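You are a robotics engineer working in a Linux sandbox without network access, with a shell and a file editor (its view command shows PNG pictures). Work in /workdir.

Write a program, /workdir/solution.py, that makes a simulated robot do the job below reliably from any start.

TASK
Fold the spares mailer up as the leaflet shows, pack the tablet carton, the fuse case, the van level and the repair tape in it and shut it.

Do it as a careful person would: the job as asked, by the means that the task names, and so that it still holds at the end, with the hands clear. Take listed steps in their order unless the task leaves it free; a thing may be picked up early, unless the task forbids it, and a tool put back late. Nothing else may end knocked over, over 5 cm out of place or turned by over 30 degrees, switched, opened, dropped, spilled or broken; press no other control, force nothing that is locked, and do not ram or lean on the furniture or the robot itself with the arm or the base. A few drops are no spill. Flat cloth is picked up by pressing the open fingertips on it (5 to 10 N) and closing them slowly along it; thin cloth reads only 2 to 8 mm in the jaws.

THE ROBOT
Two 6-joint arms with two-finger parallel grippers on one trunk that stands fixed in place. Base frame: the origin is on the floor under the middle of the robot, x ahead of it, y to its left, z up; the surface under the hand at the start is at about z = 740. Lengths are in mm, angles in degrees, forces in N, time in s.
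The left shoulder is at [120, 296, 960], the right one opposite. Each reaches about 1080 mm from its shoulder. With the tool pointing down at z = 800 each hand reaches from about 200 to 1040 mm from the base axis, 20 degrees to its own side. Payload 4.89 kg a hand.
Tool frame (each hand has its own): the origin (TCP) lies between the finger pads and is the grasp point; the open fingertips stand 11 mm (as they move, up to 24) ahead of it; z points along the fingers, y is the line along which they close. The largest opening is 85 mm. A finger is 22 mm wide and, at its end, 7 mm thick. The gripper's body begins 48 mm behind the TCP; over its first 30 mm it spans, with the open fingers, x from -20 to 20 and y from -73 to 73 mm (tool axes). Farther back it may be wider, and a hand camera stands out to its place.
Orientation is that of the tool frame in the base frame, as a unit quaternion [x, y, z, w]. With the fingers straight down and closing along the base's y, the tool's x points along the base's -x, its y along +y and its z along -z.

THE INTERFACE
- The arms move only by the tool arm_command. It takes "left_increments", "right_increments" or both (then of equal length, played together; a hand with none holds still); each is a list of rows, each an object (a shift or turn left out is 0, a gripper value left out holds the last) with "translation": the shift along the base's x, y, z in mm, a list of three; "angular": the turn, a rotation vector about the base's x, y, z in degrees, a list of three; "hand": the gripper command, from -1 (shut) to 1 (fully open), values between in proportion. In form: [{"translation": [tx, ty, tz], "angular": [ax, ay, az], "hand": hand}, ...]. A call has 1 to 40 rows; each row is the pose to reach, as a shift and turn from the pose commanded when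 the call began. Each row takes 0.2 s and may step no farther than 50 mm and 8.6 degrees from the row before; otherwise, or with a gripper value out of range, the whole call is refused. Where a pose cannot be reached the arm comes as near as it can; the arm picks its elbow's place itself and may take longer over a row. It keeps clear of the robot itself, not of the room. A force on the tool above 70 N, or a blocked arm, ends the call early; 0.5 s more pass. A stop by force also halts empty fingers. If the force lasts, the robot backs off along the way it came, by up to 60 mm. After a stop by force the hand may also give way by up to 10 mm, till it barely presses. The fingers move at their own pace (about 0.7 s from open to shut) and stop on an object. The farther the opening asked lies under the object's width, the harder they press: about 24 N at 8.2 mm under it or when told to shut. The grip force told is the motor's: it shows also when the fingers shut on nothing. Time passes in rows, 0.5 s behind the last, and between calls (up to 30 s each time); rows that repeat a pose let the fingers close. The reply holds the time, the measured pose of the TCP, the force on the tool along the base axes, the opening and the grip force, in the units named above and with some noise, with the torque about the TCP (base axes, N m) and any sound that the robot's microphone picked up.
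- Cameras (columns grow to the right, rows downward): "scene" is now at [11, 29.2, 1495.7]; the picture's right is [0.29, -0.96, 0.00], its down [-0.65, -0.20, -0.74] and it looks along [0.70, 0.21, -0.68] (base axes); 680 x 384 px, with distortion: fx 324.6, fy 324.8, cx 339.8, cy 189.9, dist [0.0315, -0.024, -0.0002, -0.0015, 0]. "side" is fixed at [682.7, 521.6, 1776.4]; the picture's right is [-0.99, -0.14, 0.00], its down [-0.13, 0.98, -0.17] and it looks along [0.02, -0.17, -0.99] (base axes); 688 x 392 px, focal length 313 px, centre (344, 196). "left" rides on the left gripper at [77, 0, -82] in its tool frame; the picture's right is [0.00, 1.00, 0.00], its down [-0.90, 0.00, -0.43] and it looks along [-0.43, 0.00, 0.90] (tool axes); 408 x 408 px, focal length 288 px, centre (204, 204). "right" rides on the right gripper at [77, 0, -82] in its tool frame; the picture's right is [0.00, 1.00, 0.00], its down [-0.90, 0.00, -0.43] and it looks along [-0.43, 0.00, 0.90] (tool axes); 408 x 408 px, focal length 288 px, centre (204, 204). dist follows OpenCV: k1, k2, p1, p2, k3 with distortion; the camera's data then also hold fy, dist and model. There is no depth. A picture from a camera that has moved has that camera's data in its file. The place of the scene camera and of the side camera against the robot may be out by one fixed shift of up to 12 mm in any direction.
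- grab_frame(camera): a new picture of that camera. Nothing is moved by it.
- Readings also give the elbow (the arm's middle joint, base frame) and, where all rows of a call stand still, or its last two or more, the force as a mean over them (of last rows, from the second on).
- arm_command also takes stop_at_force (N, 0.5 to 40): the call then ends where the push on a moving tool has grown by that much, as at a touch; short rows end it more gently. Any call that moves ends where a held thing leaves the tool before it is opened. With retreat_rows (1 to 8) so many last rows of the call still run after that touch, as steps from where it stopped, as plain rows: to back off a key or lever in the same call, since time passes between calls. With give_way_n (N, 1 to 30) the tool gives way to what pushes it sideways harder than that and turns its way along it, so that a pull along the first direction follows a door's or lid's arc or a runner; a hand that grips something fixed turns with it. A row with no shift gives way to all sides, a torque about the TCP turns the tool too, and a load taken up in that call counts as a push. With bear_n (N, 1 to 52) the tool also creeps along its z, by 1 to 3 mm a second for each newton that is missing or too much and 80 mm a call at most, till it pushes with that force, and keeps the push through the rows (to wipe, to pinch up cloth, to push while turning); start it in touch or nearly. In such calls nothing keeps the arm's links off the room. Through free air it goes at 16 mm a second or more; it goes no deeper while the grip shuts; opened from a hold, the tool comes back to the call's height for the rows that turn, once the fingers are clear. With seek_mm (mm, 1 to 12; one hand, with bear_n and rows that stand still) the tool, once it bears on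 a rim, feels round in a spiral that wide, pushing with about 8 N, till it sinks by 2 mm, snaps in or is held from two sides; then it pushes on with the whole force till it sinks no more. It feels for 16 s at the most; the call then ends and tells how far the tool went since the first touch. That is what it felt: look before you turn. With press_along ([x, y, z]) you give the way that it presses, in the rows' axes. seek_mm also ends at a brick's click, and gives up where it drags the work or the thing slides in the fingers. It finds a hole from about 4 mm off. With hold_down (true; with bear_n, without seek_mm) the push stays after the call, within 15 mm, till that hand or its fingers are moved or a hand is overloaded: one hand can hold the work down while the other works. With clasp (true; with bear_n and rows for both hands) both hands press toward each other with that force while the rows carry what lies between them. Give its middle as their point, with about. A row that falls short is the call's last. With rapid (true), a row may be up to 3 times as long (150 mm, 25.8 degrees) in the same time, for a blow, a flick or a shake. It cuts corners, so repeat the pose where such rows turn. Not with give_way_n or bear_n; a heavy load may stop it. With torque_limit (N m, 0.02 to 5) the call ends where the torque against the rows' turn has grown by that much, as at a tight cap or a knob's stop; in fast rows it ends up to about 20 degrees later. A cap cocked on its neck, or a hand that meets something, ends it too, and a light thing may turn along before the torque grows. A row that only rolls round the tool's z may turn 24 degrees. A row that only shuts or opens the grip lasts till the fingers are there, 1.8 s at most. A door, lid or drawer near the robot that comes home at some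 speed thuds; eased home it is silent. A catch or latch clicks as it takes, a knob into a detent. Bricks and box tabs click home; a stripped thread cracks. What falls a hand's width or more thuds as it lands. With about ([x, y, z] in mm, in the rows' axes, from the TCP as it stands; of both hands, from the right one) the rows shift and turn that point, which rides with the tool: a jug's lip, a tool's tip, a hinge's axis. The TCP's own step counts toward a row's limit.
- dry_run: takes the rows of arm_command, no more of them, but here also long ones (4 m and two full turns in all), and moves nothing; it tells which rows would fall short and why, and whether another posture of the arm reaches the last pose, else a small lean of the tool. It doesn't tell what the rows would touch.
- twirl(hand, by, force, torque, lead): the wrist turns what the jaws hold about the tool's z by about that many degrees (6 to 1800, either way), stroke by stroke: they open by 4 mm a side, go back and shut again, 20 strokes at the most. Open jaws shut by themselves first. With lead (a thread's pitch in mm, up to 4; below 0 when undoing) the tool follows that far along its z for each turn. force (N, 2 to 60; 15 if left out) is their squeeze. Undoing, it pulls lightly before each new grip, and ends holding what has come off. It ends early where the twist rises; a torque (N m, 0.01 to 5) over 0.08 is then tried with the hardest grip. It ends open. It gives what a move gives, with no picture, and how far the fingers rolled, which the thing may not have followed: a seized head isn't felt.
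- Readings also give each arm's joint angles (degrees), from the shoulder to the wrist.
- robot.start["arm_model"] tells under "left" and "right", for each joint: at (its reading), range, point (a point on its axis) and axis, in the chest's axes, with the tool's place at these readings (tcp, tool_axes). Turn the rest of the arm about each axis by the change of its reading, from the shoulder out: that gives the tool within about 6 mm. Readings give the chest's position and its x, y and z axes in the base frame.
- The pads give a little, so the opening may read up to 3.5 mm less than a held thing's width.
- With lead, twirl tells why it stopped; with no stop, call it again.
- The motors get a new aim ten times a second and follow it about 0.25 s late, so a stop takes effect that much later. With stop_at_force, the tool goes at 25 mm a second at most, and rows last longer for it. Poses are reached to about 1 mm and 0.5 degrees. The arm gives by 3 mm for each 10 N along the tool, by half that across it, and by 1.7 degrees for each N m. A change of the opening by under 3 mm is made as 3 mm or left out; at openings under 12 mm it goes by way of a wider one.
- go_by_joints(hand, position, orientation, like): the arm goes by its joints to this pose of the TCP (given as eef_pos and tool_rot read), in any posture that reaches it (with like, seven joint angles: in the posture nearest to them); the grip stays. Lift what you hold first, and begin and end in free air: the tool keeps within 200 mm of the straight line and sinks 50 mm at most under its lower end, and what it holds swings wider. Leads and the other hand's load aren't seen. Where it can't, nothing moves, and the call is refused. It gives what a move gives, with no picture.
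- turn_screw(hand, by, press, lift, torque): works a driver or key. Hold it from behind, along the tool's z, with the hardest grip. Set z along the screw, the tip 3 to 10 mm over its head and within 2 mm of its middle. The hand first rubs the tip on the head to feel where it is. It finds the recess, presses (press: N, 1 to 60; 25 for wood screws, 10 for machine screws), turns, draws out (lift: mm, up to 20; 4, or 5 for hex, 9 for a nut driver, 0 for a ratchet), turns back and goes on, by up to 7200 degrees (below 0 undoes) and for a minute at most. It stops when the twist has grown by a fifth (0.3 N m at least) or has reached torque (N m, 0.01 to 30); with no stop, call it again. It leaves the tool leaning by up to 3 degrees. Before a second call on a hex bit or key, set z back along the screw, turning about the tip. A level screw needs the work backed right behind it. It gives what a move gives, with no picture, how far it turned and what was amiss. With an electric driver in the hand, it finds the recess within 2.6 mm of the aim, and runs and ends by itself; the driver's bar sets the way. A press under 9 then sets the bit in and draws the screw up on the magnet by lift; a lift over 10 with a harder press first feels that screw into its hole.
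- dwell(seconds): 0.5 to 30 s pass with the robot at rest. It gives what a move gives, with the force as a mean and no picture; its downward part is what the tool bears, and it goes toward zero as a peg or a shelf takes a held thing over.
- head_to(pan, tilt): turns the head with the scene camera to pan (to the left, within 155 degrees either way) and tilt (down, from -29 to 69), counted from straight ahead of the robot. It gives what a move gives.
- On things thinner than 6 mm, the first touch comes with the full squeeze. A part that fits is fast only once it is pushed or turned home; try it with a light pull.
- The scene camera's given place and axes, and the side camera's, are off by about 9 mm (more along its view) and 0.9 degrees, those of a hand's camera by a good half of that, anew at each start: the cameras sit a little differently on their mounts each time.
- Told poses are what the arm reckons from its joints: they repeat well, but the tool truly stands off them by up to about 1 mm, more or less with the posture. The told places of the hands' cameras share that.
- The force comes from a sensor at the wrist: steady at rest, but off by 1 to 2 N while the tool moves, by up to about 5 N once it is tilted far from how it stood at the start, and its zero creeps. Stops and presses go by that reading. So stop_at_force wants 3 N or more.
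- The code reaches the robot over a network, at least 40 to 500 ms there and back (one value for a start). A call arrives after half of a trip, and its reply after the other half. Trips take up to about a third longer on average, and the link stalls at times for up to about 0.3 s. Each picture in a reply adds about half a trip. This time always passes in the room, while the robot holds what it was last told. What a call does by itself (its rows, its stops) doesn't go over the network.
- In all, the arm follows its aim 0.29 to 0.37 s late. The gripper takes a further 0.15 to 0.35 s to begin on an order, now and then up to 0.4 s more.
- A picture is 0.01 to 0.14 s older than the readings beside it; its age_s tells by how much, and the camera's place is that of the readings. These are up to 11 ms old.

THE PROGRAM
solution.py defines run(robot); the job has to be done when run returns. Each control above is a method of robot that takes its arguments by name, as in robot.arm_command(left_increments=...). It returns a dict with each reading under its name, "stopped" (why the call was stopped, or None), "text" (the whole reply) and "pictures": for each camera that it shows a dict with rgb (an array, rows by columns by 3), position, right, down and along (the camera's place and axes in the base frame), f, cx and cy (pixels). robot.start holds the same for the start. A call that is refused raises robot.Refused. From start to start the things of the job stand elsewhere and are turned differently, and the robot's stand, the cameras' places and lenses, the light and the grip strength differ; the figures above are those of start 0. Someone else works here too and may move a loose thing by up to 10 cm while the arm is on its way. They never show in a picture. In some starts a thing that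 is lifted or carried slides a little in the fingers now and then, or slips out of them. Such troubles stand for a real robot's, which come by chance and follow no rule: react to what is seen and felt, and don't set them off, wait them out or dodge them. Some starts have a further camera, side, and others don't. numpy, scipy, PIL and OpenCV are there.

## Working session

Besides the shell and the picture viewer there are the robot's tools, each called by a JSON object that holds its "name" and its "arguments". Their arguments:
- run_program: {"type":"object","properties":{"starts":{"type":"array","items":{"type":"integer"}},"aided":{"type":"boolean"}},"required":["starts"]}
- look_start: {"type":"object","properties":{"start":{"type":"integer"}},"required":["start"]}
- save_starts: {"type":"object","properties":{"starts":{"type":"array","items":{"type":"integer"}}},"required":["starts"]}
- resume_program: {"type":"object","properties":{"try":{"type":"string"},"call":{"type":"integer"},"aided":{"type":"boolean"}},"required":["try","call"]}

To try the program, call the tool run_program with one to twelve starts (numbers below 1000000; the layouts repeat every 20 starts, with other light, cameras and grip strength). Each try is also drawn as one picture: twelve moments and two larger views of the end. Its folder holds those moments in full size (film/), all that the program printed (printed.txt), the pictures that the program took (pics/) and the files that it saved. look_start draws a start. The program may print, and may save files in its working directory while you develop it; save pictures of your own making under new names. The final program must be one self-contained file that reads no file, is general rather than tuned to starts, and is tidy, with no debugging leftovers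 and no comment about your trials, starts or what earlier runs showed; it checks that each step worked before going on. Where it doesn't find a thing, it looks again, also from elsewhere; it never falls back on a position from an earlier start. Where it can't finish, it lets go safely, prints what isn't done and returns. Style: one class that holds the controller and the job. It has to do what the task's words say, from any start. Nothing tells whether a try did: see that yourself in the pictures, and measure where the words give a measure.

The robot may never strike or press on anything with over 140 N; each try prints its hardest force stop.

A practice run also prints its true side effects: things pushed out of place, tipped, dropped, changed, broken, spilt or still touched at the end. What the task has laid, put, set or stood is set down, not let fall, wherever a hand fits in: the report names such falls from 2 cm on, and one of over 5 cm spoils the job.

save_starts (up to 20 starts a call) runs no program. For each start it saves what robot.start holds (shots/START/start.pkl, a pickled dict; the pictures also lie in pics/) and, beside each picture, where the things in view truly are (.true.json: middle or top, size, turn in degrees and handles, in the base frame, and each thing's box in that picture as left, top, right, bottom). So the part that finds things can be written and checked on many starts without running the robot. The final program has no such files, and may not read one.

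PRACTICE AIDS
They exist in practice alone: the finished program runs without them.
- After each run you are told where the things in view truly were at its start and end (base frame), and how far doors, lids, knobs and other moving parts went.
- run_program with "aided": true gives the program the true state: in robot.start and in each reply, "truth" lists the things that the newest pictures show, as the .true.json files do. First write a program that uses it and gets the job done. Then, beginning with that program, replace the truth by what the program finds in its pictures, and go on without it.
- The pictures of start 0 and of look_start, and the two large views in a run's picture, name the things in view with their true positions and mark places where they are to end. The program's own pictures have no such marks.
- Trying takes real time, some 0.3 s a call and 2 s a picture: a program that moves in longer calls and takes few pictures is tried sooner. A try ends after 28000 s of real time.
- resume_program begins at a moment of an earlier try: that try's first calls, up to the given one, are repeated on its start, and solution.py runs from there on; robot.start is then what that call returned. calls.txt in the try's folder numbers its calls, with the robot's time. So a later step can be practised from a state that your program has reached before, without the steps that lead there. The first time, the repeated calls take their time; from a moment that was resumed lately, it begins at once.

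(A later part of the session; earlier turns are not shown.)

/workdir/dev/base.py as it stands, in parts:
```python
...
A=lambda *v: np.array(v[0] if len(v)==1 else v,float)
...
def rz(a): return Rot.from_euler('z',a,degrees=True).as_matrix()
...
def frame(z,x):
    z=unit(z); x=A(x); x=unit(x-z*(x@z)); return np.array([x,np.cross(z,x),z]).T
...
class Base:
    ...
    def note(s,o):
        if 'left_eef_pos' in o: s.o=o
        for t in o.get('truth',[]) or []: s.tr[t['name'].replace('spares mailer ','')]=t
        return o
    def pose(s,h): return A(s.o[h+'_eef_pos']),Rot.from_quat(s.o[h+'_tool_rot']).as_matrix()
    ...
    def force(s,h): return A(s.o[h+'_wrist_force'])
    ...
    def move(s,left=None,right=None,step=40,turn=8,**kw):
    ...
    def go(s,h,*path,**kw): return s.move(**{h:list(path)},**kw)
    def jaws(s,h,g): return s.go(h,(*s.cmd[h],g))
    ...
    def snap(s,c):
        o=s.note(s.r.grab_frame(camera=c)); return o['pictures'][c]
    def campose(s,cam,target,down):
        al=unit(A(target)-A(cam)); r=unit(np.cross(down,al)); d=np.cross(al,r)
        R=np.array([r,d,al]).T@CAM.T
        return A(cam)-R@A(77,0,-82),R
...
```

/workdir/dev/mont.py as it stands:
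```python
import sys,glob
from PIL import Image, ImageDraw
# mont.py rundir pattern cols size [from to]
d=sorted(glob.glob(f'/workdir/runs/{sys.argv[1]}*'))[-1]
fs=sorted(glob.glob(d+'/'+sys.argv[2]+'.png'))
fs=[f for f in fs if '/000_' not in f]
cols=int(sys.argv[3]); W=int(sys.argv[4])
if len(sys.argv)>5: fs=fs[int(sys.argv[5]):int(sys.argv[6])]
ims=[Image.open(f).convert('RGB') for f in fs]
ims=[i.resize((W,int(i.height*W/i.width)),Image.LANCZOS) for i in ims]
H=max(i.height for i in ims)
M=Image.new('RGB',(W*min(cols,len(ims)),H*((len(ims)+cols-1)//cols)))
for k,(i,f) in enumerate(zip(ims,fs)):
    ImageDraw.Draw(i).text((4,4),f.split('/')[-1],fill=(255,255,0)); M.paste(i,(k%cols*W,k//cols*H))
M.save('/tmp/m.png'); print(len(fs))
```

{"name": "run_program", "arguments": {"starts": [4], "aided": true}}

```text
start 4: the program ran to its end; ended at 40 s after 29 calls; force stops 0; side effects: spares is still touched; picture: runs/005_start4/film.png
truly, at the start (base frame, mm): spares mailer middle [779.0, 151.0, 741.0], turned -173.0 degrees; tablet carton middle [1025.0, -16.0, 749.0], turned 1.0 degrees; spares mailer inside top [779.0, 147.0, 743.0], turned -173.0 degrees; fuse case middle [1059.0, 198.0, 749.0], turned 129.0 degrees; van level middle [467.0, 126.0, 748.0], turned -37.0 degrees; repair tape middle [583.0, -121.0, 749.0], turned -21.0 degrees; spares mailer right front ear middle [649.0, 220.0, 741.0], turned to -0.0 degrees (shut 90.0, open 0.0); leaflet middle [740.0, -310.0, 873.0], turned -178.0 degrees; spares mailer right lid wing middle [692.0, -31.0, 741.0], turned to 0.0 degrees (shut 90.0, open 0.0); spares mailer front wall middle [768.0, 236.0, 741.0], turned to 0.0 degrees (shut 90.0, open 0.0); spares mailer right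 outer wall middle [652.0, 136.0, 741.0], turned to -0.0 degrees (shut 90.0, open 0.0); spares mailer right wall top middle [620.0, 132.0, 741.0], turned to 0.0 degrees (shut 90.0, open 0.0); spares mailer right back ear middle [670.0, 53.0, 741.0], turned to 0.0 degrees (shut 90.0, open 0.0); spares mailer right inner wall middle [588.0, 128.0, 741.0], turned to 0.0 degrees (shut 90.0, open 0.0); spares mailer tuck flap middle [810.0, -96.0, 741.0], turned to -0.0 degrees (shut 90.0, open 0.0); spares mailer lid middle [800.0, -17.0, 741.0], turned to -0.0 degrees (shut 90.0, open 0.0)
truly, at the end (base frame, mm): spares mailer middle [779.0, 151.0, 741.0], turned -173.0 degrees; tablet carton middle [1025.0, -16.0, 749.0], turned 1.0 degrees; spares mailer inside top [780.0, 147.0, 743.0], turned -173.0 degrees; fuse case middle [1059.0, 198.0, 749.0], turned 129.0 degrees; van level middle [467.0, 126.0, 748.0], turned -37.0 degrees; repair tape middle [583.0, -121.0, 749.0], turned -21.0 degrees; spares mailer front wall middle [769.0, 236.0, 742.0], turned to 0.5 degrees (shut 90.0, open 0.0); spares mailer right back ear middle [671.0, 53.0, 742.0], turned to 0.0 degrees (shut 90.0, open 0.0); spares mailer right outer wall middle [653.0, 136.0, 742.0], turned to 0.0 degrees (shut 90.0, open 0.0); spares mailer back wall middle [790.0, 66.0, 742.0], turned to 0.0 degrees (shut 90.0, open 0.0); spares mailer right front ear middle [650.0, 220.0, 742.0], turned to 0.0 degrees (shut 90.0, open 0.0); spares mailer right wall top middle [621.0, 132.0, 742.0], turned to -0.0 degrees (shut 90.0, open 0.0); spares mailer right inner wall middle [589.0, 128.0, 742.0], turned to -0.0 degrees (shut 90.0, open 0.0); spares mailer right lid wing middle [693.0, -31.0, 742.0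], turned to 0.0 degrees (shut 90.0, open 0.0); spares mailer lid middle [800.0, -17.0, 742.0], turned to -0.0 degrees (shut 90.0, open 0.0); spares mailer left front ear middle [888.0, 249.0, 742.0], turned to -0.0 degrees (shut 90.0, open 0.0)
truly, parts that move: spares mailer right front ear turns from 90 (shut) to 0 (open) degrees: -0 at the start, -0 to -0 on the way, 0 at the end; spares mailer right lid wing turns from 90 (shut) to 0 (open) degrees: 0 at the start, 0 to 0 on the way, 0 at the end; spares mailer front wall turns from 90 (shut) to 0 (open) degrees: 0 at the start, 0 to 5 on the way, 0.5 at the end; spares mailer right outer wall turns from 90 (shut) to 0 (open) degrees: -0 at the start, -0 to -0 on the way, 0 at the end; spares mailer right wall top turns from 90 (shut) to 0 (open) degrees: 0 at the start, 0 to 0 on the way, -0 at the end; spares mailer right back ear turns from 90 (shut) to 0 (open) degrees: 0 at the start, 0 to 0 on the way, 0 at the end; spares mailer right inner wall turns from 90 (shut) to 0 (open) degrees: 0 at the start, 0 to 0 on the way, -0 at the end; spares mailer tuck flap turns from 90 (shut) to 0 (open) degrees: -0 at the start, -0 to -0 on the way, -0 at the end
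r tip [60.6 35.  17.6] F [ 0.8  0.4 -1.2] fw 0.0 [779.0, 151.0, 741.0]
r hold tip [59.8 35.   8. ] F [ 4.1  1.8 14.5] fw 0.0 [779.0, 152.0, 741.0]
on card 4 tip [ 30.3 -90.1   4.3] F [-0.6 -0.4  0.3] fw 0.0 [779.0, 152.0, 741.0]
on card 3 tip [ 30.2 -90.2   3.5] F [-0.5 -0.5  0.3] fw 0.0 [779.0, 152.0, 741.0]
on card 2 tip [ 30.6 -89.8   2.8] F [-0.1 -0.1  0.7] fw 0.0 [779.0, 152.0, 741.0]
on card 1 tip [ 29.8 -89.6   2.5] F [ 1.  -0.2  3.7] fw -0.0 [779.0, 152.0, 741.0]
on card 0 tip [ 29.8 -89.6   2.5] F [-0.2 -0.3  4. ] fw -0.0 [779.0, 152.0, 741.0]
on table 2 tip [  30.3 -128.1    2.6] F [-1.   0.5  0.5] fw -0.0 [779.0, 152.0, 741.0]
on table 1 tip [  29.9 -128.1    1.2] F [-0.5  0.3  0.2] fw -0.0 [779.0, 152.0, 741.0]
on table 0 tip [  30.1 -128.     0.6] F [-0.6 -0.   0.1] fw -0.0 [779.0, 152.0, 741.0]
on table -1 tip [ 3.03e+01 -1.28e+02  1.00e-01] F [-0.4  0.  -0.2] fw -0.0 [779.0, 152.0, 741.0]
on table -2 tip [  29.9 -127.9   -0.2] F [ 0.9 -0.5  3.4] fw -0.0 [779.0, 152.0, 741.0]
on table -0.5 tip [  30.2 -128.     0. ] F [-0.8 -0.1  0.1] fw -0.0 [779.0, 152.0, 741.0]
side -124 tip [  30.  -123.8   -0.3] F [-0.2 -1.   0.8] fw -0.0 [779.0, 152.0, 741.0]
side -123 tip [  30.5 -122.8    0. ] F [-0.3  0.1 -0.6] fw -0.0 [779.0, 152.0, 741.0]
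side -122 tip [  29.8 -121.6    0.4] F [-0.4 -0.1  0. ] fw -0.0 [779.0, 152.0, 741.0]
side -121 tip [  30.7 -121.     0. ] F [-0.5 -0.6 -0.1] fw -0.0 [779.0, 152.0, 741.0]
side -120 tip [  30.2 -120.7    0. ] F [ 0.2 -2.5 -0.3] fw 0.0 [779.0, 152.0, 741.0]
side -119 tip [ 3.000e+01 -1.204e+02  1.000e-01] F [-1.4 -4.8 -0.4] fw 0.1 [779.0, 151.0, 741.0]
 {}
up 0.5 tip [  30.  -120.4    0.2] F [-1.3 -4.9  0. ] fw 0.1 [779.0, 151.0, 741.0]
up 1.5 tip [  30.2 -120.5    1.2] F [-0.7 -5.  -0.5] fw 1.2 [779.0, 151.0, 741.0]
up 3 tip [  30.1 -120.5    3.2] F [-0.9 -3.5 -1.2] fw 3.2 [779.0, 151.0, 741.0]
up 5 tip [  29.8 -120.2    5.1] F [-1.9 -4.3 -1.8] fw 5.0 [779.0, 151.0, 742.0]
up 8 tip [  30.6 -118.8    8.5] F [-0.1 -0.9 -0.2] fw 0.5 [779.0, 151.0, 741.0]
 {}
```

```bash
cd /workdir; cat > dev/e2.py <<'E'
def run(robot):
    b=Base(robot)
    m=b.tr['spares mailer']; c=A(m['centre']); c[2]=740; M=rz(m['yaw'])
    W=lambda *p: c+M@A(*p)
    np.set_printoptions(suppress=True)
    def P(tip,z,x,L=24):
        R=M@frame(z,x); return (W(tip)-R[:,2]*L,R)
    def rep(tag,h):
        p,R=b.pose(h); t=b.tr; print(tag,'tip',(M.T@(p+R[:,2]*24-c)).round(1),'F',(M.T@b.force(h)).round(1),'fw',t['front wall']['now'],t['spares mailer']['centre'])
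    zr=(-.4,-.45,-.8)
    b.move(left=[(*P((50,-130,120),(0,0,-1),(1,0,0)),0)],right=[(*P((60,40,150),zr,(1,0,0)),0)])
    b.go('right',P((60,40,18),zr,(1,0,0))); rep('r','right')
    b.go('right',*[b.cmd['right']]*7,bear_n=20,hold_down=True,press_along=[0,0,-1]); rep('r hold','right')
    L=lambda x,y,z:P((x,y,z),(0,0,-1),(1,0,0))
    b.go('left',L(30,-128,8)); b.go('left',L(30,-128,-.5),step=3)
    b.go('left',L(30,-117.5,-0.5),step=2); rep('side','left')
    for a in (4,8,12,16,20,25,30):
        r=np.radians(a); b.go('left',L(30,-117.5+58*(1-np.cos(r)),-.5+58*np.sin(r)),step=2); rep(f'arc {a}','left')
    b.go('left',L(30,-128,25),L(30,-128,5),step=5); rep('rel','left')
    for y,z in ((-100,5),(-85,20),(-63.5,30)):
        b.go('left',L(30,y,z),step=5); rep('push','left')
        b.go('left',L(30,-128,5),step=8); rep('rel','left')
    b.note(robot.dwell(seconds=20)); rep('20 s','left')
    for y,z in ((-50,45),(-35,42),(-25,35)):
        b.go('left',L(30,-90,z),L(30,y,z),step=5); rep('push','left')
        b.go('left',L(30,-90,z),L(30,-128,z),step=8); rep('rel','left')
    b.go('left',L(30,-90,35),L(30,-25,35),step=5); rep('push','left')
    b.note(robot.dwell(seconds=20)); rep('20 s','left')
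    b.go('left',L(30,-90,z),L(30,-128,z),step=8); rep('rel','left')
    b.note(robot.dwell(seconds=30)); rep('30 s','left')
E
cat dev/base.py dev/e2.py > solution.py
```

```text
(no output)
```

{"name": "run_program", "arguments": {"starts": [4], "aided": true}}

```text
start 4: the program ran to its end; ended at 151 s after 31 calls; force stops 0; side effects: spares is still touched; picture: runs/006_start4/film.png
truly, at the start (base frame, mm): spares mailer middle [779.0, 151.0, 741.0], turned -173.0 degrees; tablet carton middle [1025.0, -16.0, 749.0], turned 1.0 degrees; spares mailer inside top [779.0, 147.0, 743.0], turned -173.0 degrees; fuse case middle [1059.0, 198.0, 749.0], turned 129.0 degrees; van level middle [467.0, 126.0, 748.0], turned -37.0 degrees; repair tape middle [583.0, -121.0, 749.0], turned -21.0 degrees; spares mailer right front ear middle [649.0, 220.0, 741.0], turned to -0.0 degrees (shut 90.0, open 0.0); leaflet middle [740.0, -310.0, 873.0], turned -178.0 degrees; spares mailer right lid wing middle [692.0, -31.0, 741.0], turned to 0.0 degrees (shut 90.0, open 0.0); spares mailer front wall middle [768.0, 236.0, 741.0], turned to 0.0 degrees (shut 90.0, open 0.0); spares mailer right outer wall middle [652.0, 136.0, 741.0], turned to -0.0 degrees (shut 90.0, open 0.0); spares mailer right wall top middle [620.0, 132.0, 741.0], turned to 0.0 degrees (shut 90.0, open 0.0); spares mailer right back ear middle [670.0, 53.0, 741.0], turned to 0.0 degrees (shut 90.0, open 0.0); spares mailer right inner wall middle [588.0, 128.0, 741.0], turned to 0.0 degrees (shut 90.0, open 0.0); spares mailer tuck flap middle [810.0, -96.0, 741.0], turned to -0.0 degrees (shut 90.0, open 0.0); spares mailer lid middle [800.0, -17.0, 741.0],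 turned to -0.0 degrees (shut 90.0, open 0.0)
truly, at the end (base frame, mm): spares mailer middle [780.0, 151.0, 741.0], turned -173.0 degrees; tablet carton middle [1025.0, -16.0, 749.0], turned 1.0 degrees; spares mailer inside top [781.0, 147.0, 743.0], turned -173.0 degrees; fuse case middle [1059.0, 198.0, 749.0], turned 129.0 degrees; van level middle [467.0, 126.0, 748.0], turned -37.0 degrees; repair tape middle [583.0, -121.0, 749.0], turned -21.0 degrees; spares mailer right back ear middle [671.0, 53.0, 742.0], turned to 0.1 degrees (shut 90.0, open 0.0); spares mailer front wall middle [771.0, 236.0, 742.0], turned to 0.0 degrees (shut 90.0, open 0.0); spares mailer back wall middle [790.0, 66.0, 742.0], turned to 0.1 degrees (shut 90.0, open 0.0); spares mailer right outer wall middle [654.0, 136.0, 742.0], turned to 0.2 degrees (shut 90.0, open 0.0); spares mailer right wall top middle [622.0, 132.0, 742.0], turned to -0.0 degrees (shut 90.0, open 0.0); spares mailer right front ear middle [652.0, 221.0, 742.0], turned to 0.1 degrees (shut 90.0, open 0.0); spares mailer right lid wing middle [693.0, -31.0, 742.0], turned to -0.0 degrees (shut 90.0, open 0.0); spares mailer right inner wall middle [590.0, 129.0, 742.0], turned to -0.0 degrees (shut 90.0, open 0.0); spares mailer lid middle [800.0, -17.0, 742.0], turned to -0.1 degrees (shut 90.0, open 0.0); spares mailer left front ear middle [890.0, 248.0, 742.0], turned to 0.0 degrees (shut 90.0, open 0.0)
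truly, parts that move: spares mailer right front ear turns from 90 (shut) to 0 (open) degrees: -0 at the start, -0 to 0.1 on the way, 0.1 at the end; spares mailer right lid wing turns from 90 (shut) to 0 (open) degrees: 0 at the start, 0 to 0 on the way, -0 at the end; spares mailer front wall turns from 90 (shut) to 0 (open) degrees: 0 at the start, 0 to 12.9 on the way, 0 at the end; spares mailer right outer wall turns from 90 (shut) to 0 (open) degrees: -0 at the start, -0 to 0.8 on the way, 0.2 at the end; spares mailer right wall top turns from 90 (shut) to 0 (open) degrees: 0 at the start, 0 to 0 on the way, -0 at the end; spares mailer right back ear turns from 90 (shut) to 0 (open) degrees: 0 at the start, 0 to 0.1 on the way, 0.1 at the end; spares mailer right inner wall turns from 90 (shut) to 0 (open) degrees: 0 at the start, 0 to 0 on the way, -0 at the end; spares mailer tuck flap turns from 90 (shut) to 0 (open) degrees: -0 at the start, -0 to -0 on the way, -0 at the end
r tip [60.2 40.1 18.3] F [ 1.   0.6 -0.9] fw 0.0 [779.0, 151.0, 741.0]
r hold tip [60.2 40.   7.2] F [ 5.3  2.1 19.1] fw -0.0 [779.0, 152.0, 741.0]
side tip [  29.9 -120.3   -0.1] F [-1.3 -8.4  2.4] fw -0.0 [779.0, 152.0, 741.0]
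arc 4 tip [  29.6 -119.9    3.9] F [-1.6 -8.  -0.9] fw 3.6 [779.0, 151.0, 742.0]
arc 8 tip [  29.7 -119.4    7.3] F [-1.3 -6.9 -1.5] fw 6.9 [779.0, 151.0, 742.0]
arc 12 tip [  29.5 -118.8   11.6] F [-1.9 -7.4 -1.5] fw 8.8 [779.0, 151.0, 742.0]
arc 16 tip [  29.3 -118.3   14.9] F [-1.6 -8.3 -1.8] fw 9.7 [779.0, 151.0, 743.0]
arc 20 tip [  28.9 -117.    19.1] F [-3.9 -7.8 -1.2] fw 11.0 [780.0, 150.0, 744.0]
arc 25 tip [  29.2 -116.    24.1] F [ -3.  -10.2  -1.3] fw 12.9 [780.0, 150.0, 745.0]
arc 30 tip [  30.4 -110.    29.2] F [-0.4 -0.3  0.1] fw 0.1 [780.0, 151.0, 741.0]
rel tip [  30.1 -128.2    6.2] F [-0.3 -0.3  0. ] fw 0.1 [780.0, 151.0, 741.0]
push tip [  30.6 -100.1    5.4] F [-0.3 -0.1  0.3] fw 0.1 [780.0, 151.0, 741.0]
rel tip [  30.1 -128.1    5.6] F [-0.  -0.1 -0.3] fw 0.1 [780.0, 151.0, 741.0]
push tip [ 30.4 -84.9  20.1] F [-0.1 -0.1 -0.1] fw 0.1 [780.0, 151.0, 741.0]
rel tip [  29.9 -128.1    5.2] F [-0.4  0.   0.1] fw 0.1 [780.0, 151.0, 741.0]
push tip [ 29.7 -63.2  30.1] F [ 0.3 -0.6  0.3] fw 0.1 [780.0, 151.0, 741.0]
rel tip [  29.9 -127.9    5.7] F [-1.  -0.4  0.1] fw 0.1 [780.0, 151.0, 741.0]
20 s tip [  30.  -127.9    5.7] F [-1.5 -0.5  0. ] fw 0.1 [780.0, 151.0, 741.0]
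push tip [ 30.4 -49.9  45.1] F [-0.  -1.2  0.2] fw 0.1 [780.0, 151.0, 741.0]
rel tip [  30.2 -127.7   45.2] F [-0.1  0.2 -0.5] fw 0.1 [780.0, 151.0, 741.0]
push tip [ 29.7 -35.3  42.4] F [-0.3 -0.7 -0.2] fw 0.1 [780.0, 151.0, 741.0]
rel tip [  29.9 -128.    42.6] F [-0.5 -0.2 -0.7] fw 0.1 [780.0, 151.0, 741.0]
push tip [ 30.  -25.   35.1] F [-0.7 -0.5 -0.1] fw 0.1 [780.0, 151.0, 741.0]
rel tip [  30.  -128.1   35.8] F [-0.9 -0.3  0.3] fw 0.1 [780.0, 151.0, 741.0]
push tip [ 30.4 -24.7  35.6] F [-0.1 -0.2  0. ] fw 0.1 [780.0, 151.0, 741.0]
20 s tip [ 30.3 -24.7  35.6] F [-0.1 -0.3  0.2] fw 0.1 [780.0, 151.0, 741.0]
rel tip [  30.1 -128.2   35.3] F [ 0.3 -0.2 -0.7] fw 0.1 [780.0, 151.0, 741.0]
30 s tip [  30.  -128.2   35.3] F [ 0.4 -0.2 -0.6] fw 0.0 [780.0, 151.0, 741.0]
```

```bash
cd /workdir; cat > dev/e2.py <<'E'
def run(robot):
    b=Base(robot)
    m=b.tr['spares mailer']; c=A(m['centre']); c[2]=740; M=rz(m['yaw'])
    W=lambda *p: c+M@A(*p)
    np.set_printoptions(suppress=True)
    def P(tip,z,x,L=24):
        R=M@frame(z,x); return (W(tip)-R[:,2]*L,R)
    def rep(tag,h):
        p,R=b.pose(h); t=b.tr; print(tag,'tip',(M.T@(p+R[:,2]*24-c)).round(1),'F',(M.T@b.force(h)).round(1),'fw',t['front wall']['now'],t['spares mailer']['centre'])
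    zr=(-.35,-.6,-.72)
    b.move(left=[(*P((0,-130,120),(0,0,-1),(-1,0,0)),0)] if 0 else [(*P((-10,-130,120),(0,0,-1),(1,0,0)),0)],right=[(*P((50,-32,150),zr,(1,0,0)),0)])
    b.go('right',P((50,-32,18),zr,(1,0,0))); rep('r','right')
    b.go('right',*[b.cmd['right']]*7,bear_n=20,hold_down=True,press_along=[0,0,-1]); rep('r hold','right')
    L=lambda x,y,z:P((x,y,z),(0,0,-1),(1,0,0))
    X=-28
    b.go('left',L(X,-128,8)); b.go('left',L(X,-128,-.5),step=3)
    b.go('left',L(X,-117.5,-0.5),step=2); rep('side','left')
    for a in (4,8,12,16,20,25,30,35,40):
        r=np.radians(a); b.go('left',L(X,-117.5+58*(1-np.cos(r)),-.5+58*np.sin(r)),step=2); rep(f'arc {a}','left')
    b.go('left',L(X,-128,35),L(X,-128,3),step=5); rep('rel','left')
    for y,z in ((-100,3),(-85,20),(-63.5,35)):
        b.go('left',L(X,y,z),step=5); rep('push','left')
        b.go('left',L(X,-128,3),step=8); rep('rel','left')
    b.note(robot.dwell(seconds=20)); rep('20 s','left')
    b.go('right',P((70,10,20),zr,(1,0,0)))
    b.go('right',*[b.cmd['right']]*7,bear_n=20,hold_down=True,press_along=[0,0,-1]); rep('r hold','right')
    b.go('left',L(X,-128,25))
    for y,z in ((-50,45),(-35,42),(-25,35)):
        b.go('left',L(X,-90,35),L(X,y,z),step=5); rep('push','left')
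        b.go('left',L(X,-90,z),L(X,-128,z),step=8); rep('rel','left')
    b.go('left',L(X,-90,35),L(X,-25,35),step=5); rep('push','left')
    b.note(robot.dwell(seconds=20)); rep('20 s','left')
    b.go('left',L(X,-90,z),L(X,-128,z),step=8); rep('rel','left')
    b.note(robot.dwell(seconds=30)); rep('30 s','left')
    b.go('right',P((70,10,150),zr,(1,0,0)))
    b.go('left',L(X,-128,150))
    b.move(right=[(A(520,-100,1020),frame((0,0,-1),(-1,0,0)),85)],left=[(A(600,300,900),frame((0,0,-1),(-1,0,0)))])
    R=frame((0,-1,0),(0,0,-1))
    b.go('left',(A(520,150,880),frame((0,-1,0),(-1,0,0))))
    b.go('right',b.campose((520,160,1090),(520,160,880),(1,0,0)))
    b.snap('right'); print(b.o['left_eef_pos'],b.o['left_tool_rot'])
    b.go('left',(A(520,150,880),R))
    for g in (0,40,85):
        b.jaws('left',g); b.snap('right'); print(b.o['left_eef_pos'],b.o['left_tool_rot'],b.o['left_grip_width'])
E
cat dev/base.py dev/e2.py > solution.py
```

```text
(no output)
```

{"name": "run_program", "arguments": {"starts": [4], "aided": true}}

```text
start 4: the program ran to its end; ended at 183 s after 49 calls; force stops 0; side effects: none; picture: runs/007_start4/film.png
truly, at the start (base frame, mm): spares mailer middle [779.0, 151.0, 741.0], turned -173.0 degrees; tablet carton middle [1025.0, -16.0, 749.0], turned 1.0 degrees; spares mailer inside top [779.0, 147.0, 743.0], turned -173.0 degrees; fuse case middle [1059.0, 198.0, 749.0], turned 129.0 degrees; van level middle [467.0, 126.0, 748.0], turned -37.0 degrees; repair tape middle [583.0, -121.0, 749.0], turned -21.0 degrees; spares mailer right front ear middle [649.0, 220.0, 741.0], turned to -0.0 degrees (shut 90.0, open 0.0); leaflet middle [740.0, -310.0, 873.0], turned -178.0 degrees; spares mailer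 right lid wing middle [692.0, -31.0, 741.0], turned to 0.0 degrees (shut 90.0, open 0.0); spares mailer front wall middle [768.0, 236.0, 741.0], turned to 0.0 degrees (shut 90.0, open 0.0); spares mailer right outer wall middle [652.0, 136.0, 741.0], turned to -0.0 degrees (shut 90.0, open 0.0); spares mailer right wall top middle [620.0, 132.0, 741.0], turned to 0.0 degrees (shut 90.0, open 0.0); spares mailer right back ear middle [670.0, 53.0, 741.0], turned to 0.0 degrees (shut 90.0, open 0.0); spares mailer right inner wall middle [588.0, 128.0, 741.0], turned to 0.0 degrees (shut 90.0, open 0.0); spares mailer tuck flap middle [810.0, -96.0, 741.0], turned to -0.0 degrees (shut 90.0, open 0.0); spares mailer lid middle [800.0, -17.0, 741.0], turned to -0.0 degrees (shut 90.0, open 0.0)
truly, at the end (base frame, mm): spares mailer middle [769.0, 126.0, 742.0], turned -170.0 degrees; tablet carton middle [1025.0, -16.0, 749.0], turned 1.0 degrees; spares mailer inside top [770.0, 122.0, 743.0], turned -170.0 degrees; fuse case middle [1059.0, 198.0, 749.0], turned 129.0 degrees; van level middle [467.0, 126.0, 748.0], turned -37.0 degrees; repair tape middle [583.0, -121.0, 749.0], turned -21.0 degrees; spares mailer right inner wall middle [580.0, 92.0, 742.0], turned to 0.0 degrees (shut 90.0, open 0.0); spares mailer right wall top middle [612.0, 98.0, 742.0], turned to 0.0 degrees (shut 90.0, open 0.0); spares mailer right front ear middle [636.0, 188.0, 742.0], turned to 0.0 degrees (shut 90.0, open 0.0); spares mailer right outer wall middle [644.0, 103.0, 742.0], turned to 0.1 degrees (shut 90.0, open 0.0); spares mailer right back ear middle [666.0, 22.0, 742.0], turned to 0.0 degrees (shut 90.0, open 0.0); spares mailer front wall middle [754.0, 210.0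, 742.0], turned to 0.3 degrees (shut 90.0, open 0.0); spares mailer right lid wing middle [692.0, -61.0, 742.0], turned to 0.0 degrees (shut 90.0, open 0.0); spares mailer back wall middle [784.0, 41.0, 742.0], turned to 0.0 degrees (shut 90.0, open 0.0); spares mailer lid middle [799.0, -41.0, 742.0], turned to 0.0 degrees (shut 90.0, open 0.0); spares mailer left front ear middle [872.0, 230.0, 742.0], turned to -0.0 degrees (shut 90.0, open 0.0)
truly, parts that move: spares mailer right front ear turns from 90 (shut) to 0 (open) degrees: -0 at the start, -0 to -0 on the way, 0 at the end; spares mailer right lid wing turns from 90 (shut) to 0 (open) degrees: 0 at the start, 0 to 0 on the way, 0 at the end; spares mailer front wall turns from 90 (shut) to 0 (open) degrees: 0 at the start, 0 to 7.1 on the way, 0.3 at the end; spares mailer right outer wall turns from 90 (shut) to 0 (open) degrees: -0 at the start, -0 to 0.1 on the way, 0.1 at the end; spares mailer right wall top turns from 90 (shut) to 0 (open) degrees: 0 at the start, 0 to 0 on the way, 0 at the end; spares mailer right back ear turns from 90 (shut) to 0 (open) degrees: 0 at the start, 0 to 0 on the way, 0 at the end; spares mailer right inner wall turns from 90 (shut) to 0 (open) degrees: 0 at the start, 0 to 0 on the way, 0 at the end; spares mailer tuck flap turns from 90 (shut) to 0 (open) degrees: -0 at the start, -0 to -0 on the way, -0 at the end
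 0. ] F [-0.4 -5.6 -0.8] fw 0.2 [779.0, 151.0, 741.0]
arc 4 tip [ -28.4 -119.8    2.8] F [-2.6 -6.2 -1.4] fw 3.1 [779.0, 151.0, 741.0]
arc 8 tip [ -28.2 -119.5    7.4] F [-1.  -4.3 -1.6] fw 7.1 [779.0, 151.0, 741.0]
arc 12 tip [ -27.7 -115.8   12.4] F [-0.2 -0.5  0.3] fw 0.0 [779.0, 151.0, 741.0]
arc 16 tip [ -27.9 -114.9   16.2] F [-0.4 -0.2  0.1] fw 0.0 [779.0, 151.0, 741.0]
arc 20 tip [ -27.6 -113.6   20. ] F [-0.2 -0.2 -0.2] fw 0.0 [779.0, 151.0, 741.0]
arc 25 tip [ -27.9 -111.6   24.9] F [ 0.5 -0.8  0.3] fw 0.0 [779.0, 151.0, 741.0]
arc 30 tip [ -27.8 -109.6   28.9] F [-0.  -0.3  0.2] fw 0.0 [779.0, 151.0, 741.0]
arc 35 tip [ -27.5 -106.5   33.8] F [-0.7 -0.5  0. ] fw 0.0 [779.0, 151.0, 741.0]
arc 40 tip [ -27.5 -103.9   37.4] F [-0.5 -0.6  0.1] fw 0.0 [779.0, 151.0, 741.0]
rel tip [ -28.  -127.7    3.2] F [-0.7 -0.3  0.1] fw 0.0 [779.0, 151.0, 741.0]
push tip [ -28.  -100.2    4. ] F [-0.1 -0.3  0.4] fw 0.0 [779.0, 151.0, 741.0]
rel tip [ -27.5 -127.6    3.3] F [-0.4  0.2 -0.5] fw 0.0 [779.0, 151.0, 741.0]
push tip [-27.6 -84.9  20.5] F [-0.4 -0.1  0.3] fw 0.0 [779.0, 151.0, 741.0]
rel tip [ -27.8 -127.7    4.1] F [-0.5 -0.  -0.3] fw 0.0 [779.0, 151.0, 741.0]
push tip [-27.8 -63.5  35.6] F [-1.3 -0.  -0.2] fw 0.0 [779.0, 151.0, 741.0]
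rel tip [ -27.6 -127.4    3.2] F [-0.7  0.4  0.1] fw 0.0 [779.0, 151.0, 741.0]
20 s tip [ -27.6 -127.4    3.3] F [-0.8  0.4  0.2] fw 0.0 [779.0, 151.0, 741.0]
r hold tip [70.3 10.1  6.9] F [ 4.1  1.4 20. ] fw 0.3 [769.0, 126.0, 741.0]
push tip [-27.9 -50.3  45.4] F [-0.3 -0.7  0. ] fw 0.3 [769.0, 126.0, 741.0]
rel tip [ -27.9 -127.6   45.4] F [-0.4 -0.6 -0.4] fw 0.3 [769.0, 126.0, 741.0]
push tip [-27.6 -34.9  42.4] F [ 0.2 -0.4 -0.4] fw 0.3 [769.0, 126.0, 741.0]
rel tip [ -27.6 -127.5   42.7] F [-0.6 -0.3 -0.2] fw 0.3 [769.0, 126.0, 741.0]
push tip [-28.  -25.4  35.4] F [-0.5 -0.4 -0.2] fw 0.3 [769.0, 126.0, 741.0]
rel tip [ -27.7 -127.9   36. ] F [-0.9 -0.6 -0.1] fw 0.3 [769.0, 126.0, 741.0]
push tip [-27.8 -24.7  35.3] F [-0.5 -1.  -0.2] fw 0.3 [769.0, 126.0, 741.0]
20 s tip [-27.8 -24.7  35.4] F [-0.7 -0.9  0.3] fw 0.3 [769.0, 126.0, 741.0]
rel tip [ -28.  -128.    35.3] F [-0.4 -0.1  0.3] fw 0.3 [769.0, 126.0, 741.0]
30 s tip [ -27.9 -128.1   35.2] F [-0.7 -0.3  0.4] fw 0.3 [769.0, 126.0, 741.0]
[519.9, 150.0, 880.4] [-0.002, 0.707, -0.707, 0.001]
[520.1, 149.7, 880.3] [0.502, 0.506, -0.497, 0.496] 0.0
[520.1, 149.7, 880.3] [0.502, 0.506, -0.497, 0.496] 40.0
[520.1, 149.7, 880.3] [0.502, 0.506, -0.497, 0.496] 85.3
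```

```bash
cd /workdir; head -4 runs/007_start4/printed.txt; python3 dev/mont.py 007 'pics/*' 2 816
```

```text
r tip [ 50.3 -32.3  18.1] F [ 0.8  0.3 -0.8] fw 0.0 [779.0, 151.0, 741.0]
r hold tip [ 50.3 -32.2   7.1] F [ 5.2  1.2 20.8] fw 0.0 [779.0, 152.0, 741.0]
side tip [ -28.4 -120.2    0. ] F [-0.4 -5.6 -0.8] fw 0.2 [779.0, 151.0, 741.0]
arc 4 tip [ -28.4 -119.8    2.8] F [-2.6 -6.2 -1.4] fw 3.1 [779.0, 151.0, 741.0]
4
```

View /tmp/m.png

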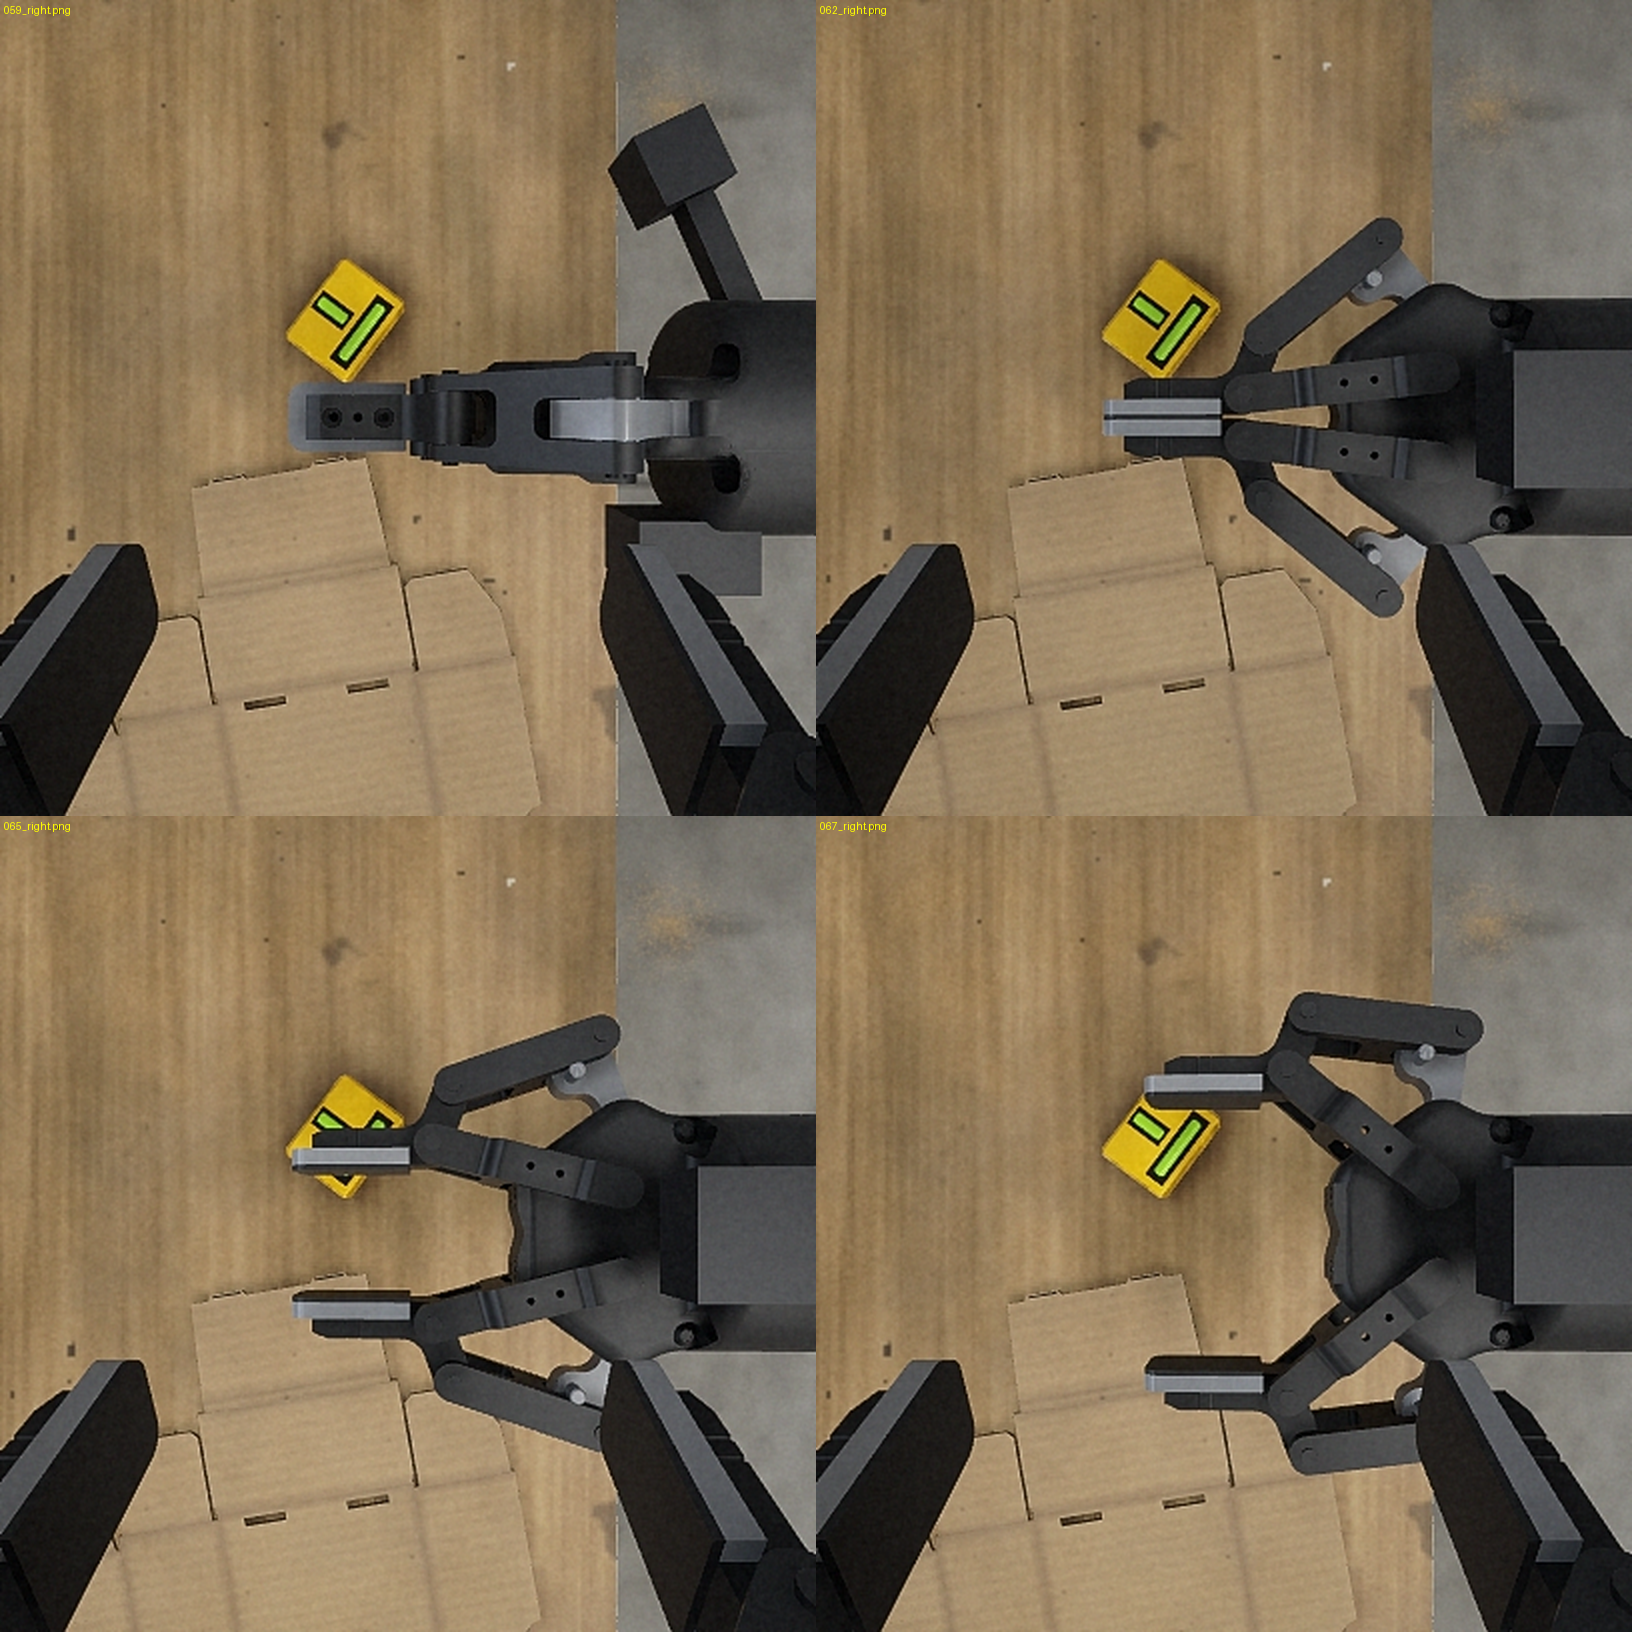

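```bash
cd /workdir; cat > dev/e2.py <<'E'
def run(robot):
    b=Base(robot)
    m=b.tr['spares mailer']; c=A(m['centre']); c[2]=740; M=rz(m['yaw'])
    W=lambda *p: c+M@A(*p)
    np.set_printoptions(suppress=True)
    def P(tip,z,x,L=24):
        R=M@frame(z,x); return (W(tip)-R[:,2]*L,R)
    def rep(tag,h):
        p,R=b.pose(h); t=b.tr; print(tag,'tip',(M.T@(p+R[:,2]*24-c)).round(1),'F',(M.T@b.force(h)).round(1),'fw',t['front wall']['now'],t['spares mailer']['centre'])
    zr=(-.35,-.6,-.72)
    b.move(left=[(*P((-10,-130,120),(0,0,-1),(1,0,0)),0)],right=[(*P((30,-32,150),zr,(1,0,0)),0)])
    b.go('right',P((30,-32,18),zr,(1,0,0))); rep('r','right')
    b.go('right',*[b.cmd['right']]*7,bear_n=25,hold_down=True,press_along=[0,0,-1]); rep('r hold','right')
    L=lambda x,y,z:P((x,y,z),(0,0,-1),(1,0,0))
    X=-26
    b.go('left',L(X,-128,8)); b.go('left',L(X,-128,-.5),step=3)
    b.go('left',L(X,-114.5,-0.5),step=2); rep('side','left')
    for a in (4,8,12,16,20,25,30,35,40):
        r=np.radians(a); b.go('left',L(X,-114.5+58*(1-np.cos(r)),-.5+56*np.sin(r)),step=2); rep(f'arc {a}','left')
    if b.tr['front wall']['now']<10: return
    b.go('left',L(X,-85,25),step=3); rep('push','left')
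    for y in (-90,-100,-110): b.go('left',L(X,y,15),step=5); rep('back','left')
    b.go('left',L(X,-116,5),step=5); rep('back','left')
    for y,z in ((-85,20),(-63.5,40)):
        b.go('left',L(X,y,z),step=5); rep('push','left')
        b.go('left',L(X,-85,25),step=8); rep('rel','left')
        b.go('left',L(X,-100,15),step=8); rep('rel','left')
        b.go('left',L(X,-116,5),step=8); rep('rel','left')
    b.note(robot.dwell(seconds=20)); rep('20 s','left')
    b.go('right',P((30,-32,20),zr,(1,0,0)),P((70,10,20),zr,(1,0,0)))
    b.go('right',*[b.cmd['right']]*7,bear_n=20,hold_down=True,press_along=[0,0,-1]); rep('r hold','right')
    for y,z in ((-50,45),(-35,42),(-25,35)):
        b.go('left',L(X,-80,25),L(X,-63,45),L(X,y,z),step=5); rep('push','left')
        b.go('left',L(X,-63,45),L(X,-80,25),L(X,-116,5),step=8); rep('rel','left')
    b.go('left',L(X,-80,25),L(X,-63,45),L(X,-25,35),step=5); rep('push','left')
    b.note(robot.dwell(seconds=20)); rep('20 s','left')
    b.go('left',L(X,-63,45),L(X,-80,25),L(X,-116,5),step=8); rep('rel','left')
    b.note(robot.dwell(seconds=30)); rep('30 s','left')
E
cat dev/base.py dev/e2.py > solution.py
```

```text
(no output)
```

{"name": "run_program", "arguments": {"starts": [4], "aided": true}}

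```text
start 4: the program ran to its end; ended at 29 s after 15 calls; force stops 0; side effects: spares is still touched; picture: runs/008_start4/film.png
truly, at the start (base frame, mm): spares mailer middle [779.0, 151.0, 741.0], turned -173.0 degrees; tablet carton middle [1025.0, -16.0, 749.0], turned 1.0 degrees; spares mailer inside top [779.0, 147.0, 743.0], turned -173.0 degrees; fuse case middle [1059.0, 198.0, 749.0], turned 129.0 degrees; van level middle [467.0, 126.0, 748.0], turned -37.0 degrees; repair tape middle [583.0, -121.0, 749.0], turned -21.0 degrees; spares mailer right front ear middle [649.0, 220.0, 741.0], turned to -0.0 degrees (shut 90.0, open 0.0); leaflet middle [740.0, -310.0, 873.0], turned -178.0 degrees; spares mailer right lid wing middle [692.0, -31.0, 741.0], turned to 0.0 degrees (shut 90.0, open 0.0); spares mailer front wall middle [768.0, 236.0, 741.0], turned to 0.0 degrees (shut 90.0, open 0.0); spares mailer right outer wall middle [652.0, 136.0, 741.0], turned to -0.0 degrees (shut 90.0, open 0.0); spares mailer right wall top middle [620.0, 132.0, 741.0], turned to 0.0 degrees (shut 90.0, open 0.0); spares mailer right back ear middle [670.0, 53.0, 741.0], turned to 0.0 degrees (shut 90.0, open 0.0); spares mailer right inner wall middle [588.0, 128.0, 741.0], turned to 0.0 degrees (shut 90.0, open 0.0); spares mailer tuck flap middle [810.0, -96.0, 741.0], turned to -0.0 degrees (shut 90.0, open 0.0); spares mailer lid middle [800.0, -17.0, 741.0], turned to -0.0 degrees (shut 90.0, open 0.0)
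truly, at the end (base frame, mm): spares mailer middle [779.0, 151.0, 741.0], turned -173.0 degrees; tablet carton middle [1025.0, -16.0, 749.0], turned 1.0 degrees; spares mailer inside top [780.0, 147.0, 743.0], turned -173.0 degrees; fuse case middle [1059.0, 198.0, 749.0], turned 129.0 degrees; van level middle [467.0, 126.0, 748.0], turned -37.0 degrees; repair tape middle [583.0, -121.0, 749.0], turned -21.0 degrees; spares mailer front wall middle [769.0, 236.0, 741.0], turned to 0.0 degrees (shut 90.0, open 0.0); spares mailer right outer wall middle [653.0, 136.0, 741.0], turned to 0.0 degrees (shut 90.0, open 0.0); spares mailer right front ear middle [650.0, 220.0, 742.0], turned to 0.0 degrees (shut 90.0, open 0.0); spares mailer back wall middle [789.0, 66.0, 741.0], turned to 0.0 degrees (shut 90.0, open 0.0); spares mailer left front ear middle [888.0, 249.0, 742.0], turned to 0.0 degrees (shut 90.0, open 0.0); spares mailer right wall top middle [620.0, 132.0, 742.0], turned to -0.0 degrees (shut 90.0, open 0.0); spares mailer right back ear middle [670.0, 53.0, 741.0], turned to 0.0 degrees (shut 90.0, open 0.0); spares mailer left outer wall middle [906.0, 166.0, 742.0], turned to 0.1 degrees (shut 90.0, open 0.0); spares mailer right inner wall middle [589.0, 128.0, 742.0], turned to -0.0 degrees (shut 90.0, open 0.0); spares mailer left wall top middle [938.0, 170.0, 742.0], turned to -0.0 degrees (shut 90.0, open 0.0)
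truly, parts that move: spares mailer right front ear turns from 90 (shut) to 0 (open) degrees: -0 at the start, -0 to -0 on the way, 0 at the end; spares mailer right lid wing turns from 90 (shut) to 0 (open) degrees: 0 at the start, 0 to 0 on the way, 0 at the end; spares mailer front wall turns from 90 (shut) to 0 (open) degrees: 0 at the start, 0 to 0 on the way, 0 at the end; spares mailer right outer wall turns from 90 (shut) to 0 (open) degrees: -0 at the start, -0 to -0 on the way, 0 at the end; spares mailer right wall top turns from 90 (shut) to 0 (open) degrees: 0 at the start, 0 to 0 on the way, -0 at the end; spares mailer right back ear turns from 90 (shut) to 0 (open) degrees: 0 at the start, 0 to 0 on the way, 0 at the end; spares mailer right inner wall turns from 90 (shut) to 0 (open) degrees: 0 at the start, 0 to 0 on the way, -0 at the end; spares mailer tuck flap turns from 90 (shut) to 0 (open) degrees: -0 at the start, -0 to -0 on the way, -0 at the end
r tip [ 29.8 -31.7  18.1] F [ 0.9  0.4 -0.8] fw 0.0 [779.0, 151.0, 741.0]
r hold tip [ 29.8 -32.1   7. ] F [ 6.4  1.3 25.8] fw 0.0 [779.0, 152.0, 741.0]
side tip [ -26.3 -115.2    2.5] F [-0.2 -2.9  4.8] fw 0.0 [779.0, 151.0, 741.0]
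arc 4 tip [ -25.4 -114.     3.9] F [-0.2 -0.3 -0.2] fw 0.0 [779.0, 151.0, 741.0]
arc 8 tip [ -26.4 -113.7    7. ] F [-0.1 -0.5  0.2] fw 0.0 [779.0, 151.0, 741.0]
arc 12 tip [ -26.5 -113.    11.4] F [-0.4  0.3  0.1] fw 0.0 [779.0, 151.0, 741.0]
arc 16 tip [ -26.3 -112.3   15.2] F [ 0.4 -0.2  0.3] fw 0.0 [779.0, 151.0, 741.0]
arc 20 tip [ -26.3 -110.9   18.7] F [-0.1 -0.2  0.5] fw 0.0 [779.0, 151.0, 741.0]
arc 25 tip [ -26.1 -109.    22.7] F [-0.4 -0.9 -0.4] fw 0.0 [779.0, 151.0, 741.0]
arc 30 tip [ -26.1 -106.9   27.1] F [-0.  -0.9  0.1] fw 0.0 [779.0, 151.0, 741.0]
arc 35 tip [ -26.3 -104.    31.4] F [-0.5 -0.3  0.8] fw 0.0 [779.0, 151.0, 741.0]
arc 40 tip [ -26.5 -100.9   35.1] F [-0.4 -0.5 -0.6] fw 0.0 [779.0, 151.0, 741.0]
```

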